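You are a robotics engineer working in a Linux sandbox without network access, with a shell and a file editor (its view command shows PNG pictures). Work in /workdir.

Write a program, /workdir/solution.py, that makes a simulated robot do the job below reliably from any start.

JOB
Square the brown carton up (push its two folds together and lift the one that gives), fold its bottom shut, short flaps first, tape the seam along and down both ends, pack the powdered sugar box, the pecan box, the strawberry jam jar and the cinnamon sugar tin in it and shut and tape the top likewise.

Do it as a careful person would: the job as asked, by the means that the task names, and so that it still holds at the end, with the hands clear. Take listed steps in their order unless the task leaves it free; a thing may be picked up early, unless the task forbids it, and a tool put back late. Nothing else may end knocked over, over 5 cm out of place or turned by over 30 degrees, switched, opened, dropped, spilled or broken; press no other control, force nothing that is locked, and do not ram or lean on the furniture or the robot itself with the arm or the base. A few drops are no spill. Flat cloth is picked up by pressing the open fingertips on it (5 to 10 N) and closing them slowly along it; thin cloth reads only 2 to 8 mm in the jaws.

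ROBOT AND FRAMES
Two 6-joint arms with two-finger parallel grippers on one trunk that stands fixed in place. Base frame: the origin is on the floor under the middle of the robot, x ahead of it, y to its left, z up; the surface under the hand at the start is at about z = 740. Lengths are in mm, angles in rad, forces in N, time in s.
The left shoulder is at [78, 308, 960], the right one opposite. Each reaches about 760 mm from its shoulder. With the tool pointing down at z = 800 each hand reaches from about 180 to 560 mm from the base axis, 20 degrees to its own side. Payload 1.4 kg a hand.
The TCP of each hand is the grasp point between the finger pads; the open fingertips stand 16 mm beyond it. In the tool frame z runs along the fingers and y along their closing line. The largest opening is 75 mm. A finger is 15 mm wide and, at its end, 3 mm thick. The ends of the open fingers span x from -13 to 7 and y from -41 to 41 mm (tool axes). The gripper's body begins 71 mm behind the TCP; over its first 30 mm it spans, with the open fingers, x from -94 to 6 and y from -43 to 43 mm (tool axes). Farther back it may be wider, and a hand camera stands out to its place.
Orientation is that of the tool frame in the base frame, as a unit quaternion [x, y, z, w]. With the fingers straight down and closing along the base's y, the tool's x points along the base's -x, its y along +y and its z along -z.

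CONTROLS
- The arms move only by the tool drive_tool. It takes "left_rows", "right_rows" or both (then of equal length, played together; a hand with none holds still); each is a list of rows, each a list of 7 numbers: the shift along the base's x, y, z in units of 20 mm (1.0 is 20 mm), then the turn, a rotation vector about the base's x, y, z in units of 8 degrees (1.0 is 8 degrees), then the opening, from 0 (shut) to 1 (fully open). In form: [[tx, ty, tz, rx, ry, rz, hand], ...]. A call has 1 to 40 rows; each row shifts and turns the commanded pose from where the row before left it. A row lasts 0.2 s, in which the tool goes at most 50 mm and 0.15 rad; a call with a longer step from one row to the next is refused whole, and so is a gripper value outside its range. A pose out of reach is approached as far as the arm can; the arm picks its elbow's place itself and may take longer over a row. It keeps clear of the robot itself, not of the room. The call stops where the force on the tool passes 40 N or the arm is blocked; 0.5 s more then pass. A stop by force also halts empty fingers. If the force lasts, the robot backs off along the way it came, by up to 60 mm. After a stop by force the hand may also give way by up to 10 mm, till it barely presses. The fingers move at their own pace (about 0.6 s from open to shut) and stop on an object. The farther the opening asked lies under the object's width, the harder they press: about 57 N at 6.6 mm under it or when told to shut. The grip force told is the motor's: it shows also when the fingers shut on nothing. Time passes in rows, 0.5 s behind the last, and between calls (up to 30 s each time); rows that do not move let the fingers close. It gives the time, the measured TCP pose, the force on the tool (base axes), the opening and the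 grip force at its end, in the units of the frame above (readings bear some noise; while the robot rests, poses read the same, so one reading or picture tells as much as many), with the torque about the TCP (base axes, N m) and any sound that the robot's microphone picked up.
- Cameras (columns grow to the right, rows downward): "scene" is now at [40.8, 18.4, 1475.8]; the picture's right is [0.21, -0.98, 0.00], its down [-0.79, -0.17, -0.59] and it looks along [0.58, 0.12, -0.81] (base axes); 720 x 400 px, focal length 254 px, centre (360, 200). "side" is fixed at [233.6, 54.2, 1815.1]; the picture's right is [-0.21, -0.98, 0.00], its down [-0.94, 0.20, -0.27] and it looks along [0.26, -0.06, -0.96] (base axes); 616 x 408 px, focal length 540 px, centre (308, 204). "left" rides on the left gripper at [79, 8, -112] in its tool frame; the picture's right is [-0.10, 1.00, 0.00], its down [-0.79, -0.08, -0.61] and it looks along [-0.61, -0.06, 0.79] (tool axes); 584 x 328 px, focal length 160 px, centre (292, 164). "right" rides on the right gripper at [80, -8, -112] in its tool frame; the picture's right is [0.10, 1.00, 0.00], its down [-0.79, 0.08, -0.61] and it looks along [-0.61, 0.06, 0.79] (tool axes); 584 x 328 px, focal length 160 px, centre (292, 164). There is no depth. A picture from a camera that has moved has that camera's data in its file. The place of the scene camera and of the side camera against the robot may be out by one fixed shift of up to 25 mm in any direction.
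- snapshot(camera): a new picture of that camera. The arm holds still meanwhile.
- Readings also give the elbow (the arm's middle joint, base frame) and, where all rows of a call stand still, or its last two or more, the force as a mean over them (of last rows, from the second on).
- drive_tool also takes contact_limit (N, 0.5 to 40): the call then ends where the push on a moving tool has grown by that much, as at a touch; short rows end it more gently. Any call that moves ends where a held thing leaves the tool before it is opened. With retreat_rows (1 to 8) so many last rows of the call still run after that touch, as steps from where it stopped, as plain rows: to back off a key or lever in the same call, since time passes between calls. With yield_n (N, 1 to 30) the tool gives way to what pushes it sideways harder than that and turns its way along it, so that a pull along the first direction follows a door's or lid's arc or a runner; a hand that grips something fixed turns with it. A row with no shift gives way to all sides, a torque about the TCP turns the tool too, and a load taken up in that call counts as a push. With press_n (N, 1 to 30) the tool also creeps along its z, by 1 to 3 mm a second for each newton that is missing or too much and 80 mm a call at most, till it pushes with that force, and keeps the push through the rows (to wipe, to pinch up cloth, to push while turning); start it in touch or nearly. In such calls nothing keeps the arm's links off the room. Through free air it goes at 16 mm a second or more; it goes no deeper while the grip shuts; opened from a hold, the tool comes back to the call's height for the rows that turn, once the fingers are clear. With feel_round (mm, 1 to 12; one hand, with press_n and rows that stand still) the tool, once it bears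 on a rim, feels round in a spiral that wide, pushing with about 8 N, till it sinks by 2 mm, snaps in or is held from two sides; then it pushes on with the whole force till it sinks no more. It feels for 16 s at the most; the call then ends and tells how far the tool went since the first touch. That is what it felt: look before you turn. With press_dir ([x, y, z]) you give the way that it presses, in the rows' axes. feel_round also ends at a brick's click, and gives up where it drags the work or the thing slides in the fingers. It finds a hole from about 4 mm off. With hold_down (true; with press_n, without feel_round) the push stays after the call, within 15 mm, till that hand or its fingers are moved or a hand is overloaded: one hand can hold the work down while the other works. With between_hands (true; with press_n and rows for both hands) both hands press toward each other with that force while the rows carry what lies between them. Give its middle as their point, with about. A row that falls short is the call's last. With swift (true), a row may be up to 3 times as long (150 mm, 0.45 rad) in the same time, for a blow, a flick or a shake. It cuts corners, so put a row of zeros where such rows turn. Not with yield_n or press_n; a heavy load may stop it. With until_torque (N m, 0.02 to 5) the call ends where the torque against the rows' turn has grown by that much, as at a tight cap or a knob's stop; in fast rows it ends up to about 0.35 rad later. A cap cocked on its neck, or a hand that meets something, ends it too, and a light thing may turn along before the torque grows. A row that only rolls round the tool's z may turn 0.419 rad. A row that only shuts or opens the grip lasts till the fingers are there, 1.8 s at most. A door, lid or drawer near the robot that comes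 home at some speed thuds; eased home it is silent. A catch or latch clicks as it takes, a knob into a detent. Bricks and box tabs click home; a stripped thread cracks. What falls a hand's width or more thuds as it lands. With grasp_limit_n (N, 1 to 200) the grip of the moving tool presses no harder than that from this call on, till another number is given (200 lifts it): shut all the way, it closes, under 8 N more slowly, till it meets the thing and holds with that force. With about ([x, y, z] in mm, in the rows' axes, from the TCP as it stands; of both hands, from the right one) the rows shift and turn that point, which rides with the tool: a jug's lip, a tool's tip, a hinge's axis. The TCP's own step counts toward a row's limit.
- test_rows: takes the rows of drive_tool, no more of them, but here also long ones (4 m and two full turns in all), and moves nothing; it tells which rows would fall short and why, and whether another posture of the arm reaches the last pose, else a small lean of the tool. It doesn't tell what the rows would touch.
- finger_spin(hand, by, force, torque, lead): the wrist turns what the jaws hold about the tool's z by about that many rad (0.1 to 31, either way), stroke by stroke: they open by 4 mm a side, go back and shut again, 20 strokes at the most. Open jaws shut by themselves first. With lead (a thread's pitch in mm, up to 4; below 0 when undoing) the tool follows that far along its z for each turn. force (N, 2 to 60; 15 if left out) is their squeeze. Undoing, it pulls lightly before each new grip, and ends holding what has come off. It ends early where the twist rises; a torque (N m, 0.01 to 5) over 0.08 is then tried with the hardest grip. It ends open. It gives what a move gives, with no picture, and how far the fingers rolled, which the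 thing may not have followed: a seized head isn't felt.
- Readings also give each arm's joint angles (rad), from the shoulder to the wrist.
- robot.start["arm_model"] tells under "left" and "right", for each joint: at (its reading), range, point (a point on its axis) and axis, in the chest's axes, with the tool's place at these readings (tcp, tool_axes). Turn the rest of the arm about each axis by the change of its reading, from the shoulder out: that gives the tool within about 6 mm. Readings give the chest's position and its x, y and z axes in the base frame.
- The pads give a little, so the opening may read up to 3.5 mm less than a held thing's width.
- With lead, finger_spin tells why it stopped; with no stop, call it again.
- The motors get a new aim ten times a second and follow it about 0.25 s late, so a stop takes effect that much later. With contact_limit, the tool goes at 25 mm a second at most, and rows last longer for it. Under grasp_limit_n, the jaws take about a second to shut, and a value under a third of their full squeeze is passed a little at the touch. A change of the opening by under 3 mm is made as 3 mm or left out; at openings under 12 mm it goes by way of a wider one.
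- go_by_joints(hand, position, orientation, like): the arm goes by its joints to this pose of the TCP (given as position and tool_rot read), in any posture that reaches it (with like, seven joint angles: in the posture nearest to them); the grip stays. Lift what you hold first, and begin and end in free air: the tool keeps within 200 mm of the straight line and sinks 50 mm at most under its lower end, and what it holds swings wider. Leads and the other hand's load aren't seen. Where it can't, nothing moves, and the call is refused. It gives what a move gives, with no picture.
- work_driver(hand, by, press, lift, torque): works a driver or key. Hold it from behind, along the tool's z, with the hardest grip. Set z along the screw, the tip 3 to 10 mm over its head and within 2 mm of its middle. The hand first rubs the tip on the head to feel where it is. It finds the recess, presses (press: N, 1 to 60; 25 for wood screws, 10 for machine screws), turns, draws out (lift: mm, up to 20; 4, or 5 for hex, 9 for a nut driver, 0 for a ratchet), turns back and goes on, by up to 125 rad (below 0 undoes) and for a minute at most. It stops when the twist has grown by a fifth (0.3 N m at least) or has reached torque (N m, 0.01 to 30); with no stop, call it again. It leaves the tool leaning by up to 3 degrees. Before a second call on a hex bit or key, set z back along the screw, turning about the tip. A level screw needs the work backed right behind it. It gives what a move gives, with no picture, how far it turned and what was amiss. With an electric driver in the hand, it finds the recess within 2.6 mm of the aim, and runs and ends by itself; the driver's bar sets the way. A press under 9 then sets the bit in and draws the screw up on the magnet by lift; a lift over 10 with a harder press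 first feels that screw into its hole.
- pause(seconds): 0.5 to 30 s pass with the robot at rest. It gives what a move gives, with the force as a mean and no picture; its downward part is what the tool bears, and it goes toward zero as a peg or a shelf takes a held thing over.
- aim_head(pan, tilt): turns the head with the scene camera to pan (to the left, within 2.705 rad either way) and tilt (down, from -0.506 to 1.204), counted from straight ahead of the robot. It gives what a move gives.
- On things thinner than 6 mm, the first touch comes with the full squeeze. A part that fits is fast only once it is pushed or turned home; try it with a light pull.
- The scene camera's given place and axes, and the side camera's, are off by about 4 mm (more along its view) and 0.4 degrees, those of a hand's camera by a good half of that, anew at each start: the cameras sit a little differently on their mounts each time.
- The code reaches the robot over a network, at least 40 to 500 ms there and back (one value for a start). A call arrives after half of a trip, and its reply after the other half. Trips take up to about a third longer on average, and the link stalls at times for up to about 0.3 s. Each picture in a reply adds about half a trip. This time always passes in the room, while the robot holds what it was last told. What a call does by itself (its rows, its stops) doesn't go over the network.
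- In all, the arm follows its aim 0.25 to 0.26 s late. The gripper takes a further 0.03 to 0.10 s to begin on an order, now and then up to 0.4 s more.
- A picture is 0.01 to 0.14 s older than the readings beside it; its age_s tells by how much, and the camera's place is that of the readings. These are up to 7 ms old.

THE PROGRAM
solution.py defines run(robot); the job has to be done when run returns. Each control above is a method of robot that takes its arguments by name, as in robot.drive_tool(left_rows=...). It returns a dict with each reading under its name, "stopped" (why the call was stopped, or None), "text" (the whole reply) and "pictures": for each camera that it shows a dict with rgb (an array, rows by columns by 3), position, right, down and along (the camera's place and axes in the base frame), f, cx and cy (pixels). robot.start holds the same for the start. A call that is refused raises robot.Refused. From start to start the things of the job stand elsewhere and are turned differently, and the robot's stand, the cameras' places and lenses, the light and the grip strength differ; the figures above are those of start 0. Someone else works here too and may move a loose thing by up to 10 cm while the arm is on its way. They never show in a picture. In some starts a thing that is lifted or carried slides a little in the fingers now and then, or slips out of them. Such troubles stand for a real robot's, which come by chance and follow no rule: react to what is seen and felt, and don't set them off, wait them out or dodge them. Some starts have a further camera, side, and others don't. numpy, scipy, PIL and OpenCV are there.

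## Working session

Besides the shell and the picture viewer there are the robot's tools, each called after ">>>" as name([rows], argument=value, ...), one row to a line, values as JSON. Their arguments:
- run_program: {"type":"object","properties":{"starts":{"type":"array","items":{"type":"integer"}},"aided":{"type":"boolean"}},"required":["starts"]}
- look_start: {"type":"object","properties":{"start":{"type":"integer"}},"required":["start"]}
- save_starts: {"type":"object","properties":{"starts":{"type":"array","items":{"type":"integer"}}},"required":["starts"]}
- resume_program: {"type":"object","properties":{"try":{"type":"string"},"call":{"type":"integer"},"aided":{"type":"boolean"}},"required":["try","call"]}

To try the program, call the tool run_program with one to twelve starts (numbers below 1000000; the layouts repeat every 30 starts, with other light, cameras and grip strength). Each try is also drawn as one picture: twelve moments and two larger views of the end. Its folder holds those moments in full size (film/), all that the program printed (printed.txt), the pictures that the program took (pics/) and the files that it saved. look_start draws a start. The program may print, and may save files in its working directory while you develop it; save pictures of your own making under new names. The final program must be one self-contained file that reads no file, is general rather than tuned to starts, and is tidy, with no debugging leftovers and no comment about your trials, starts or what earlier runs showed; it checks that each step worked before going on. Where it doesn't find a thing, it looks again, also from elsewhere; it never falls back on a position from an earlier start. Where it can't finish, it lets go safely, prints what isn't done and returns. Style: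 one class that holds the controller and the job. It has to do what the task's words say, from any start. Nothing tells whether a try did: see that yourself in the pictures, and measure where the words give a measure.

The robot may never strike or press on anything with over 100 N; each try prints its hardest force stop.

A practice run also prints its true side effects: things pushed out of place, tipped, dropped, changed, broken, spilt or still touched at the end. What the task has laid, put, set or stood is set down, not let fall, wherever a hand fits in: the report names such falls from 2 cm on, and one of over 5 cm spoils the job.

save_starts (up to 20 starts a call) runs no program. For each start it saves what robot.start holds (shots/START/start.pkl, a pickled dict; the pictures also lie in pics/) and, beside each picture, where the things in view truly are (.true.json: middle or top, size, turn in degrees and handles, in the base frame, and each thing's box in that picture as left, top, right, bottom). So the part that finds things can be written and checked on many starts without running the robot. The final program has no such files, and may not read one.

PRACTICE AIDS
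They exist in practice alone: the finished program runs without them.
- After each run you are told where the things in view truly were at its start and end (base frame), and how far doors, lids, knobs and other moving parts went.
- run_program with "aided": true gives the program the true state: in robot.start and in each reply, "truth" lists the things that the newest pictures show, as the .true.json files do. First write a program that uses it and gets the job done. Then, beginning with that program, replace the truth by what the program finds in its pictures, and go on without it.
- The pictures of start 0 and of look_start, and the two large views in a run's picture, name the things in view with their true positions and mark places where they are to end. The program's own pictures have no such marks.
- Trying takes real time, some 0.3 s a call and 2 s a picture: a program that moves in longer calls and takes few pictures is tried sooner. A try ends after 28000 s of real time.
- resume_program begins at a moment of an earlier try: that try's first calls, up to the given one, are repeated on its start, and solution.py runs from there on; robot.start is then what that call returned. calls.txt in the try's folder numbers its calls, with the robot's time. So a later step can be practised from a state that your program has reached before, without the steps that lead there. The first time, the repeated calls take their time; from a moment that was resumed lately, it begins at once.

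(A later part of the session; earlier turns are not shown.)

```bash
cd /workdir; cat runs/070_start0/log.txt | cut -c1-200
```

```text
== 0 find the things (call 0)
#1 prepare:2 l(290,419,971) e[0 0 1] F[0 0 -1] w75 | c 439,-309,6 yaw -102 th 2 
#2 prepare:2 r(359,-266,971) e[0 0 1] F[0 0 -1] w75 | c 439,-309,6 yaw -102 th 2 
#3 prepare:3 l(330,439,972) e[0 -1 2] F[0 0 -1] w75 r(328,-440,971) e[-2 0 1] F[0 0 0] w75 | c 439,-309,6 yaw -102 th 2 
#6 survey:5 r(305,8,217) e[1 -2 -3] F[-1 0 3] w75 | c 439,-309,6 yaw -102 th 2 
gun namespace(foot=array([ 509., -581.,  740.]), yaw=13.0, held=False)
== 1 slide the carton within reach (call 8)
== 2 square the carton up (call 8)
   choose_backstop 17 None
   choose_pusher 21 None
#9 travel:push_folds | c 439,-309,6 yaw -102 th 2 
#10 travel:push_folds | c 439,-309,6 yaw -102 th 2 
#11 push_folds:7 l(-111,-5,22) e[5 -4 0] F[-2 0 1] w0 r(258,-1,22) e[0 -1 0] F[0 0 0] w0 | c 439,-309,6 yaw -102 th 2 
#18 push_folds:10 l(-114,3,8) e[2 3 11] F[1 1 -1] w0 r(258,0,-1) e[0 0 5] F[0 0 -3] w0 | c 439,-309,6 yaw -102 th 2 
#19 push_folds:12 l(-115,2,5) e[1 2 8] F[1 1 -6] w0 r(226,0,2) e[2 0 0] F[-1 0 0] w0 | c 442,-289,6 yaw -102 th 2 
#20 push_folds:13 l(-105,2,14) e[11 2 17] F[21 0 -5] w0 r(212,-4,0) e[-12 -4 -1] F[-26 0 0] w0 | c 443,-286,6 yaw -102 th 2 
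#21 push_folds:16 r(209,-5,18) e[-14 -5  2] F[-26  0  0] w0 | c 442,-284,15 yaw -102 th 2 up [5, 0, 100] 
#22 push_folds:16 r(206,-5,36) e[-15 -5  5] F[-25  0 -3] w0 | c 442,-282,23 yaw -102 th 2 up [10, 0, 99] 
#23 push_folds:16 r(202,-7,56) e[-16 -7  9] F[-25  1 -3] w0 | c 442,-280,33 yaw -103 th 2 up [16, 0, 99] 
#24 push_folds:16 r(198,-10,72) e[-17 -10 11] F[-25  1 -4] w0 | c 441,-277,42 yaw -103 th 2 up [21, 0, 98] 
#25 push_folds:16 r(190,-13,98) e[-18 -13 17] F[-25  1 -8] w0 | c 441,-272,55 yaw -104 th 2 up [29, 0, 96] 
#26 push_folds:20 l(-126,13,6) e[-10 13  9] F[3 0 -7] w0 r(190,-17,100) e[0 -5 2] F[-5 1 -2] w0 | c 441,-264,56 yaw -105 th 2 up [29, 0, 96] 
#27 push_folds:21 r(269,-1,90) e[-1 -1 0] F[0 0 1] w0 | c 438,-273,6 yaw -105 th 2 
   choose_backstop 7 None
   choose_pusher 32 None
#29 travel:push_folds | c 438,-273,6 yaw -105 th 2 
#30 travel:push_folds | c 438,-273,6 yaw -105 th 2 
#31 push_folds:7 l(-116,-4,20) e[0 -4 -2] F[-1 0 2] w0 r(257,0,22) e[-1 1 0] F[0 0 -1] w0 | c 438,-273,6 yaw -105 th 2 
#38 push_folds:10 l(-116,2,6) e[0 2 9] F[0 0 0] w0 r(257,0,-1) e[-1 1 5] F[0 0 -2] w0 | c 438,-273,6 yaw -105 th 2 
#39 push_folds:12 l(-117,1,4) e[-1 1 7] F[0 0 -5] w0 r(226,0,1) e[2 0 0] F[-1 0 1] w0 | c 442,-254,6 yaw -105 th 2 
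#40 push_folds:13 l(17,-49,64) e[133 -49 67] F[-1 0 0] w0 r(85,-27,27) e[-139 -26  26] F[-3 1 1] w0 | c 477,-125,16 yaw -113 th 3 up [5, -1, 100] 
#41 push_folds:16 r(83,-30,39) e[-140 -30  23] F[-3 1 0] w0 | c 475,-124,22 yaw -114 th 3 up [8, -1, 100] 
#42 push_folds:16 r(82,-29,55) e[-140 -29  24] F[-3 1 0] w0 | c 476,-123,30 yaw -113 th 3 up [13, 0, 99] 
#43 push_folds:16 r(80,-28,65) e[-139 -28  19] F[-3 0 0] w0 | c 477,-123,35 yaw -113 th 2 up [17, 0, 99] 
#44 push_folds:16 r(78,-25,77) e[-137 -25  16] F[-3 0 1] w0 | c 479,-123,41 yaw -113 th 2 up [20, 2, 98] 
#45 push_folds:16 r(75,-23,90) e[-133 -22  9] F[-3 0 3] w0 | c 480,-122,47 yaw -112 th 2 up [23, 3, 97] 
#46 push_folds:20 l(-43,-20,65) e[73 -20 68] F[-6  5 -16] w0 r(45,-13,73) e[-30 10 -17] F[2 -2 9] w0 | c 504,-95,42 yaw -115 th 2 up [18, 10, 98] fB=5 lB=-5  >>stopped in row 15 (left hand): the arm w
#47 push_folds:21 r(265,-4,89) e[-5 -4 -1] F[1 0 1] w0 | c 449,-301,48 yaw -112 th 2 up [24, 2, 97] 
   choose_backstop 10 None
   choose_pusher 34 None
#49 travel:push_folds | c 449,-302,48 yaw -112 th 2 up [24, 1, 97] 
#50 travel:push_folds | c 445,-311,6 yaw -113 th 2 
#51 push_folds:7 l(-122,2,16) e[-6 3 -6] F[0 -1 -1] w0 r(260,-2,23) e[2 -2 1] F[0 0 -1] w0 | c 445,-311,6 yaw -113 th 2 
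#58 push_folds:10 l(-123,9,6) e[2 10 9] F[-1 -2 0] w0 r(249,2,-1) e[-1 0 5] F[0 0 -2] w0 | c 445,-311,6 yaw -113 th 2 
#59 push_folds:12 l(-123,8,4) e[1 9 7] F[-1 -3 -4] w0 r(219,5,3) e[3 3 2] F[-1 0 -1] w0 | c 454,-285,6 yaw -112 th 2 
#60 push_folds:13 l(-122,9,8) e[2 10 11] F[24 -2 -4] w0 r(213,0,2) e[-3 -2 1] F[-31  0 0] w0 | c 454,-282,6 yaw -113 th 2   >>stopped in row 14 (right hand): the arm was blocked (hand on something out
#61 push_folds:16 r(214,-0,18) e[1 -1 0] F[0 0 1] w0 | c 454,-282,14 yaw -113 th 2 up [4, 0, 100] 
#62 push_folds:16 r(212,-1,32) e[1 -2 0] F[0 0 2] w0 | c 454,-282,21 yaw -113 th 2 up [9, 0, 100] 
#63 push_folds:16 r(210,-1,47) e[2 -2 0] F[0 0 1] w0 | c 454,-281,28 yaw -113 th 2 up [13, 0, 99] 
#64 push_folds:16 r(207,-1,63) e[2 -1 0] F[0 0 0] w0 | c 455,-279,36 yaw -113 th 2 up [18, 0, 98] 
#65 push_folds:16 r(202,-2,83) e[5 -2 0] F[-1 0 0] w0 | c 456,-277,46 yaw -113 th 2 up [24, 0, 97] 
#66 push_folds:20 l(-124,9,5) e[-2 0 -3] F[0 0 -4] w0 r(200,-1,86) e[-2 1 4] F[-5 0 -2] w0 | c 456,-277,48 yaw -113 th 2 up [25, 0, 97] 
#67 push_folds:21 r(260,-2,91) e[-10 -2  1] F[2 0 0] w0 | c 453,-283,6 yaw -113 th 2 
FAILED the flat carton does not open
```

```bash
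cd /workdir; ls; ls src dev tools; wc -l src/*.py
```

```text
dev
pics
runs
shots
solution.py
src
start0
tools
view
dev:
aid.py
an1.py
an10.py
an11.py
an12.py
an2.py
an3.py
an4.py
an5.py
an6.py
an7.py
an8.py
an9.py
e0.py
e1.py
e10.py
e11.py
e12.py
e13.py
e14.py
e15.py
e16.py
e17.py
e18.py
e19.py
e2.py
e20.py
e21.py
e22.py
e23.py
e24.py
e25.py
e26.py
e27.py
e28.py
e29.py
e3.py
e30.py
e4.py
e5.py
e6.py
e7.py
e8.py
e9.py
edges.py
fl.py
flip.py
geo.py
gun.py
lay.py
lays.py
lib0.py
lib1.py
off.py
s1.py
s2.py
tru.py
vis0.py

src:
a_head.py
b_ctl.py
d_open.py
e_flaps.py
z_main.py

tools:
crop.py
dry.py
kin.py
last.py
mk.sh
mk2.sh
res.py
sheet.py
v.py
  133 src/a_head.py
  328 src/b_ctl.py
  207 src/d_open.py
   44 src/e_flaps.py
   33 src/z_main.py
  745 total
```

```bash
cd /workdir; cat src/a_head.py src/b_ctl.py
```

```text
"""Squares a flat carton, folds and tapes its bottom, packs four things, and shuts and tapes its top.

Lengths are in mm, angles in degrees and forces in N, all in the robot's base frame. In the
carton's own frame X runs along its length to the right, Y away from the robot and z up.
"""
import math
from itertools import product
from types import SimpleNamespace as Record

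import cv2
import numpy as np
from scipy.ndimage import map_coordinates
from scipy.spatial.transform import Rotation


def vec(*parts):
    return np.array(parts, float)


def unit(v):
    return np.asarray(v, float) / np.linalg.norm(v)


def sin(angle):
    return math.sin(math.radians(angle))


def cos(angle):
    return math.cos(math.radians(angle))


def atan2(y, x):
    return math.degrees(math.atan2(y, x))


def wrap(angle, period=360):
    return (angle + period / 2) % period - period / 2


def rot_x(a):
    return np.array([[1, 0, 0], [0, cos(a), -sin(a)], [0, sin(a), cos(a)]])


def rot_y(a):
    return np.array([[cos(a), 0, sin(a)], [0, 1, 0], [-sin(a), 0, cos(a)]])


def rot_z(a):
    return np.array([[cos(a), -sin(a), 0], [sin(a), cos(a), 0], [0, 0, 1]])


def turn_of(rot):
    """The rotation vector of a matrix, in degrees."""
    return np.degrees(Rotation.from_matrix(rot).as_rotvec())


def turned(turn):
    """The matrix of a rotation vector in degrees."""
    return Rotation.from_rotvec(np.radians(turn)).as_matrix()


def frame(z, x):
    """Axes with the given z, and x as near to the given one as can be."""
    z = unit(z)
    x = unit(x - z * (x @ z))
    return np.column_stack([x, np.cross(z, x), z])


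def tool(heading, tilt, camera):
    """Fingers down, the camera toward one heading, then the tips swung by tilt toward another."""
    return rot_z(heading) @ rot_y(-tilt) @ rot_z(camera - heading) @ np.diag([1., -1, -1])


def way(point=None, rot=None, at=(0, 0, 0), grip=None, force=None):
    """A waypoint: the tool's own point `at` comes to `point` and pushes there with `force`.

    What is left out stays as it was.
    """
    return Record(point=point, rot=rot, at=vec(*at), grip=grip, force=force)


def moved(w, shift=0, **changes):
    return Record(**{**vars(w), 'point': w.point + shift, **changes})


def block(origin, rot, low, high):
    """A solid box as (middle, axes, half sizes)."""
    low, high = vec(*low), vec(*high)
    return origin + rot @ (low + high) / 2, rot, np.abs(high - low) / 2


UP, ZERO, LEVEL = vec(0, 0, 1), vec(0, 0, 0), np.eye(3)
TABLE = 740.
HANDS = ('left', 'right')

# The arms: joint ranges, joint stiffness (N m/rad), the tool's axes at the wrist, the fingertips.
LOW, HIGH = vec(-148, -88, 2, -88, -88, -118), vec(148, 118, 168, 88, 88, 118)
STIFFNESS = vec(80, 80, 80, 10, 10, 10)
FLANGE = rot_y(90)
TIP = vec(-3, 0, 16)
OPEN = 75.

# The carton, between its creases, and the thickness of its card.
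LENGTH, WIDTH, FLAP, CARD = 204., 144., 71.5, 3.8
HINGE_INVERTED, HINGE_UPRIGHT = 178.5, 109.

# The tape gun as it lies, x along its handle toward the roller: its parts and the roller's middle.
GUN_PARTS = (((-153, -28, 16), (-20, -6, 42)), ((-21, -46, 0), (87, 62, 58)),
             ((87, -63, 0), (154, -22, 58)))
ROLLER = vec(143, -52, 29)


class Packer:
    """The controller of both arms, the cameras' measurements and the job."""

    def __init__(self, robot):
        self.robot = robot
        self.reply = robot.start
        self.arm = {}
        for hand, side in zip(HANDS, (1, -1)):
            arm = self.arm[hand] = Record(
                side=side, base=vec(*self.reply['chest position']) + vec(60, 300 * side, 0),
                grip=min(OPEN, self.reply[hand + '_grip_width']), at=ZERO, bias=ZERO,
                weight=None, cargo=np.zeros((0, 3)), trim=np.zeros(6))
            self.take_over(hand)
        self.edge = None
        self.carton = None
        self.things = {}
        self.tray = None
        self.gun = None
        self.spot = None
        self.shapes = {}
        self.done = []

    # ------------------------------------------------------------------ the arms' model

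    def solve(self, hand, point, rot):
        """The joint angles for a TCP pose, and how many degrees they keep from their limits."""
        wrist = point - rot @ vec(44, 0, 166.3) - self.arm[hand].base
        yaw = atan2(wrist[1], wrist[0])
        local = rot_z(-yaw) @ rot @ FLANGE.T
        swing = math.degrees(math.asin(np.clip(local[1, 0], -1, 1)))
        pitch = wrap(atan2(-local[2, 0], local[0, 0]) - 60) + 60
        rest = rot_z(-swing) @ rot_y(-pitch) @ local
        out = math.hypot(wrist[0], wrist[1]) - 20 - 74 * cos(pitch)
        up = wrist[2] + 74 * sin(pitch)
        span, upper, fore = math.hypot(out, up), 264, 252.3
        bend = math.degrees(math.acos(np.clip(
            (span ** 2 - upper ** 2 - fore ** 2) / (2 * upper * fore), -1, 1)))
        shoulder = atan2(out, up) - atan2(fore * sin(bend), upper + fore * cos(bend))
        elbow = bend + 13.76
        q = vec(yaw, shoulder, elbow, pitch + 90 - shoulder - elbow, swing,
                atan2(rest[2, 1], rest[1, 1]))
        stretch = bend - 10 - max(0, span - upper - fore)
        return q, min((q - LOW).min(), (HIGH - q).min(), stretch / 2, 160 - elbow)

    def forward(self, hand, q):
        """The TCP pose for these joint angles, with each joint's place and axis."""
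        place, rot, places, axes = self.arm[hand].base, LEVEL, [], []
        chain = ((rot_z, 2, 0, (20, 0, 0)), (rot_y, 1, 0, (0, 0, 264)),
                 (rot_y, 1, -90, (245, 0, 60)), (rot_y, 1, 0, (74, 0, 0)),
                 (rot_z, 2, 0, (0, 0, 0)), (rot_x, 0, 0, (166.3, 0, -44)))
        for angle, (about, axis, zero, link) in zip(q, chain):
            places.append(place)
            axes.append(rot[:, axis])
            rot = rot @ about(angle + zero)
            place = place + rot @ link
        return place, rot @ FLANGE, np.array(places), np.array(axes)

    def torques(self, hand, q, force, at):
        """The joint torques (N m) that push with a force at a point of the tool."""
        point, rot, places, axes = self.forward(hand, q)
        return np.cross(axes, point + rot @ at - places) @ force / 1000

    def lag(self, hand, q, torque):
        """How far each joint trails its command for friction, and how far it sags."""
        point, rot, places, axes = self.forward(hand, q)
        middles = [*(places[1:4] + places[2:5]) / 2, point + rot @ vec(-40, 0, -115)]
        masses = (1.3, 1., .5, 1.)
        lever = np.zeros(6)
        for j in (1, 2, 3):
            arm = sum(m * (c - places[j]) for m, c in zip(masses[j - 1:], middles[j - 1:]))
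            lever[j] = np.cross(arm, -UP) @ axes[j] / 1000
        friction = vec(.33, .77, .26, 1.23, 1, .89)
        friction += vec(0, .95, 1.45, 2.25, 0, 0) * np.abs(lever - torque / 9.8)
        return friction, vec(0, -.35 * lever[1], -.1, 0, 0, 0)

    # ------------------------------------------------------------------ moving

    def call(self, control, **arguments):
        reply = getattr(self.robot, control)(**arguments)
        if 'left_position' in reply:
            self.reply = reply
        return reply

    def reading(self, hand):
        return (vec(*self.reply[hand + '_position']),
                Rotation.from_quat(self.reply[hand + '_tool_rot']).as_matrix())

    def joints(self, hand):
        q, side = np.degrees(self.reply[hand + '_joint angles']), self.arm[hand].side
        return vec(-side * q[0], q[1], q[3], q[4], side * (q[5] - 90), -side * q[6])

    def width(self, hand):
        return self.reply[hand + '_grip_width']

    def where(self, hand):
        """Where the hand's working point has got to."""
        point, rot = self.reading(hand)
        return point + rot @ self.arm[hand].at + self.arm[hand].bias

    def aim(self, hand):
        """The waypoint that the hand was last sent to."""
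        arm = self.arm[hand]
        point, rot = self.forward(hand, arm.q)[:2]
        return way(point + rot @ arm.at + arm.bias, rot, arm.at, arm.grip, arm.force)

    def take_over(self, hand):
        """Goes on from where the hand is, as the robot does after a stop."""
        arm = self.arm[hand]
        arm.q, arm.command, arm.force = self.joints(hand), self.reading(hand), ZERO
        arm.slack, arm.push, arm.trim = np.zeros(6), np.zeros(6), np.zeros(6)

    def posture(self, hand, w):
        return self.solve(hand, w.point - w.rot @ w.at - self.arm[hand].bias, w.rot)

    def leg(self, hand, start, end, shares, by_joints):
        """Joint angles along a straight leg, or along one that is straight in the joints."""
        first, last = self.posture(hand, start)[0], self.posture(hand, end)[0]
        if by_joints:
            return [first + (last - first) * u for u in shares]
        origin = start.point + start.rot @ (end.at - start.at)
        turn = turn_of(end.rot @ start.rot.T)
        return [self.posture(hand, way(origin + (end.point - origin) * u,
                                       turned(turn * u) @ start.rot, end.at))[0] for u in shares]

    def go(self, pace=25, rows=1, rest=1, by_joints=False, squeeze=None, **ways):
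        """Takes each named hand through its waypoints, in step; pace is in mm a row.

        Returns whether the robot got through without a stop.
        """
        ways = {hand: w if isinstance(w, list) else [w] for hand, w in ways.items()}
        now = {hand: self.aim(hand) for hand in ways}
        plan = {hand: [] for hand in ways}
        for k in range(max(map(len, ways.values()))):
            goal, count = {}, rows
            for hand, stops in ways.items():
                w, old = stops[min(k, len(stops) - 1)], now[hand]
                given = {key: value for key, value in vars(w).items() if value is not None}
                goal[hand] = new = Record(**{**vars(old), **given})
                if w.point is None:
                    new.at = old.at
                poses = [self.forward(hand, q)[:2] for q in
                         self.leg(hand, old, new, np.linspace(0, 1, 5), by_joints)]
                for (p0, r0), (p1, r1) in zip(poses, poses[1:]):
                    count = max(count, 4 * np.linalg.norm(p1 - p0) / pace,
                                4 * np.linalg.norm(turn_of(r1 @ r0.T)) / min(7, 2.5 + pace / 8))
                count = max(count, np.linalg.norm(new.force - old.force) / 2.5)
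            count = math.ceil(count - 1e-3)
            shares = np.arange(1, count + 1) / count
            for hand, new in goal.items():
                old = now[hand]
                plan[hand] += [(q, new.grip, old.force + (new.force - old.force) * u, new.at)
                               for q, u in zip(self.leg(hand, old, new, shares, by_joints), shares)]
            now = goal
        return self.play(plan, rest, squeeze)

    def row(self, hand, q, grip, force, at):
        """One row toward these joint angles, leading them by friction, sag and the wanted push."""
        arm = self.arm[hand]
        torque = self.torques(hand, q, force, at)
        if arm.weight:
            torque = torque + self.torques(hand, q, UP * arm.weight[0], arm.weight[1])
        push = np.degrees(torque / STIFFNESS)
        arm.slack = np.clip(arm.slack + (q - arm.q + .3 * (push - arm.push)) / .12, -1, 1)
        arm.trim = arm.trim * np.exp(-np.abs(q - arm.q) / 2)
        arm.q, arm.push, arm.grip, arm.force, arm.at = q, push, grip, force, at
        friction, sag = self.lag(hand, q, torque)
        wanted = q + arm.slack * friction + sag + arm.trim + push
        point, rot = self.forward(hand, np.clip(wanted, LOW + vec(1, 1, 16, .5, .5, .5), HIGH - .5))[:2]
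        shift, turn = point - arm.command[0], turn_of(rot @ arm.command[1].T)
        share = min(1, 49 / (np.linalg.norm(shift) + 1e-9), 8.4 / (np.linalg.norm(turn) + 1e-9))
        arm.command = arm.command[0] + shift * share, turned(turn * share) @ arm.command[1]
        return [*map(float, shift * share / 20), *map(float, turn * share / 8), float(grip / OPEN)]

    def play(self, plan, rest, squeeze):
        """Sends a plan in calls of 40 rows at most. A flap that slips off a finger is no stop."""
        plan = {hand: steps + steps[-1:] * rest for hand, steps in plan.items()}
        limit = {} if squeeze is None else {'grasp_limit_n': squeeze}
        total, sent, slips = len(next(iter(plan.values()))), 0, 0
        while sent < total:
            rows = {hand + '_rows': [self.row(hand, *step) for step in steps[sent:sent + 40]]
                    for hand, steps in plan.items()}
            stop = self.call('drive_tool', **rows, **limit)['stopped'] or ''
            if 'left the tool' in stop and slips < 3:
                sent += int(stop.split('row')[1].split()[0].strip(':,')) - 1
                for hand in HANDS:
                    arm = self.arm[hand]
                    arm.command = self.reading(hand)
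                    steps = plan.get(hand, [(arm.q, arm.grip, arm.force, arm.at)] * total)
                    plan[hand] = steps[:sent] + steps[sent:sent + 1] * 2 + steps[sent:]
                total, slips = total + 2, slips + 1
            elif stop or 'out of reach' in self.reply['text']:
                for hand in HANDS if stop else plan:
                    self.take_over(hand)
                return False
            else:
                sent += 40
        return True

    def settle(self, *hands):
        """Trims the command of hands in free air till they read what was asked."""
        for _ in range(3):
            plan = {}
            for hand in hands:
                arm = self.arm[hand]
                error = np.clip(arm.q, LOW + 1, HIGH - 1) - self.joints(hand)
                miss = np.linalg.norm(self.where(hand) - self.aim(hand).point)
                if miss > 2 or np.abs(error).max() > .7:
                    large, ahead = np.abs(error) > .15, error * arm.slack > .9 * np.abs(error)
                    arm.trim = np.where(large, np.where(ahead, arm.trim + error, 0), arm.trim)
                    arm.slack = np.where(large, np.sign(error), arm.slack)
                    plan[hand] = [(arm.q, arm.grip, arm.force, arm.at)]
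            if not plan:
                return
            self.play(plan, 2, None)

    def step(self, hand, shift, pace=15, **changes):
        return self.go(pace, **{hand: moved(self.aim(hand), shift, **changes)})

    # ------------------------------------------------------------------ keeping clear

    def shape(self, hand, grip):
        """The hand as boxes and as points on them, in the tool's axes."""
        half = round(grip / 6) * 3
        if (hand, half) not in self.shapes:
            rail, lens = 65 - half * .58, 8 * self.arm[hand].side
            parts = [((-94, -rail, -101), (6, rail, -71)), ((-80, -36, -215), (-8, 36, -101)),
                     ((-8, lens - 6, -150), (70, lens + 6, -118)),
                     ((64, lens - 17, -132), (98, lens + 17, -100))]
            points = []
            for low, high in parts:
                ticks = [np.linspace(a, b, math.ceil((b - a) / 18) + 1) for a, b in zip(low, high)]
                grid = np.array(list(product(*ticks)))
                points += list(grid[((grid == low) | (grid == high)).sum(1) >= 2])
            for side, back in product((1, -1), (0, 10, 20, 32, 45, 59, 73, 87)):
                wide, thick = 13 + .93 * max(0, back - 5), half + 3 + .2 * back
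                points += [(x, side * thick, 16 - back) for x in np.linspace(-wide, 7, 3)]
                if back in (20, 45, 87):
                    parts.append(((-wide, side * half, 16 - back), (7, side * thick, 16 - back * .4)))
            self.shapes[hand, half] = parts, np.array(points)
        return self.shapes[hand, half]

    def hand_blocks(self, hand, w=None):
        """A hand and its forearm as an obstacle, where it is or at a waypoint."""
        w = w or self.aim(hand)
        point = w.point - w.rot @ w.at
        blocks = [block(point, w.rot, *part) for part in self.shape(hand, w.grip or 0)[0]]
        places = self.forward(hand, self.posture(hand, w)[0])[2]
        for a, b in (places[2:4], places[3:5]):
            blocks.append(block(a, frame(b - a, vec(.01, .02, 1)), (-42, -42, -20),
                                (42, 42, np.linalg.norm(b - a) + 20)))
        cargo = self.arm[hand].cargo
        return blocks + ([block(point, w.rot, cargo.min(0), cargo.max(0))] if len(cargo) else [])

    def room(self, carton=True, but=None):
        """What stands about, as boxes: table, leaflet, trunk, tray, things, tape gun and carton."""
        blocks = [block(ZERO, LEVEL, (self.edge, -900, 600), (1200, 900, TABLE)),
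                  block(ZERO, LEVEL, (self.edge + 370, -600, TABLE), (1200, 200, 1050)),
                  block(ZERO, LEVEL, (-200, -160, 600), (60, 160, 1400))]
        for thing in (self.tray, *self.things.values()):
            if thing is not None and thing is not but and not thing.held:
                blocks.append(block(thing.foot, rot_z(thing.yaw), thing.size * vec(-.5, -.5, 0),
                                    thing.size * vec(.5, .5, 1)))
        if self.gun is not None and self.gun is not but and not self.gun.held:
            blocks += [block(self.gun.foot, rot_z(self.gun.yaw), *part) for part in GUN_PARTS]
        return blocks + (self.carton_blocks() if carton else [])

    @staticmethod
    def gaps(points, blocks):
        """Each point's distance from the nearest box, below 0 inside."""
        middles, axes, halves = map(np.array, zip(*blocks))
        out = np.abs((points[None] - middles[:, None]) @ axes) - halves[:, None]
        return (np.linalg.norm(np.maximum(out, 0), axis=2) + np.minimum(out.max(2), 0)).min(0)

    def clearance(self, hand, q, grip, blocks, bare=0):
        """The least gap between arm and boxes, leaving out so many mm of the fingertips."""
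        point, rot, places, _ = self.forward(hand, q)
        points = self.shape(hand, grip)[1]
        points = points[points[:, 2] <= 16 - bare]
        if not bare:
            points = np.vstack([points, self.arm[hand].cargo])
        links = np.vstack([np.linspace(places[2], places[3], 7), places[4]])
        gaps = self.gaps(np.vstack([point + self.arm[hand].bias + points @ rot.T, links]), blocks)
        return min(gaps[:-8].min(), gaps[-8:].min() - 42)

    def rate(self, hand, ways, blocks=None, bare=25, floor=-1e9):
        """How well a hand can take these waypoints: the least of its reach and its clearance."""
        postures = [self.posture(hand, w) for w in ways]
        worth = min(1.5 * margin for _, margin in postures)
        for w, (q, _) in zip(ways, postures):
            if worth > floor and w.force is not None:
                led = q + np.degrees(self.torques(hand, q, w.force, w.at) / STIFFNESS)
                worth = min(worth, 3 * (led - LOW).min() + 6, 3 * (HIGH - led).min() + 6)
            if worth > floor and blocks:
                worth = min(worth, self.clearance(hand, q, w.grip or 0, blocks, bare))
        return worth

    def choose(self, hand, options, blocks=None, bare=25, enough=20):
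        """The first option (name, waypoints) that rates well enough, else the best, with its rate."""
        best = (-1e9, None, None)
        for name, ways in options:
            worth = self.rate(hand, ways, blocks, bare, best[0])
            if worth > best[0]:
                best = (worth, name, ways)
                if worth >= enough:
                    break
        return best

    def travel(self, hand, goal, pace=40):
        """Goes to a waypoint in free air, round whatever is in the way."""
        other = HANDS[hand == 'left']
        blocks = self.room() + self.hand_blocks(other)
        start = self.aim(hand)
        goal = moved(goal, force=ZERO, grip=start.grip if goal.grip is None else goal.grip)
        first, last = self.posture(hand, start)[0], self.posture(hand, goal)[0]
        ends = [self.clearance(hand, q, goal.grip, blocks) for q in (first, last)]

        def raised(q, by):
            """The arm drawn up and in at its shoulder and elbow."""
            return q + vec(0, -by, -.2 * by, .2 * by, 0, 0)

        middle, best = (first + last) / 2, (-1e9, None)
        routes = [[]] + [[raised(middle, by)] for by in (8, 16, 26)]
        for by in (6, 14, 24):
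            routes += [[raised(first, by)], [raised(last, by)], [raised(first, by), raised(last, by)],
                       [raised(first, by), raised(middle, by + 10), raised(last, by)]]
        for route in routes:
            stops = [first, *route, last]
            path = np.vstack([np.linspace(a, b, 2 + int(np.abs(b - a).max() / 6))
                              for a, b in zip(stops, stops[1:])])
            points = np.array([self.forward(hand, q)[0] for q in path])
            worth = 0
            for q, point in zip(path, points):
                wanted = min(30, *(gap + .25 * np.linalg.norm(point - end) - 1
                                   for gap, end in zip(ends, points[[0, -1]])))
                worth = min(worth, self.clearance(hand, q, goal.grip, blocks) - wanted)
                if worth < best[0]:
                    break
            if worth > best[0]:
                best = (worth, route)
            if worth >= 0:
                break
        vias = [way(p + self.arm[hand].bias, r, grip=goal.grip, force=ZERO)
                for p, r, _, _ in (self.forward(hand, q) for q in best[1])]
        return self.go(pace, by_joints=True, **{hand: vias + [goal]})

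    def park(self, hand):
        """Takes a hand aside, out of the scene camera's view of the work."""
        side = self.arm[hand].side
        self.travel(hand, way(vec(330, 440 * side, 970), tool(20 * side, 20, 180 + 20 * side)))
```

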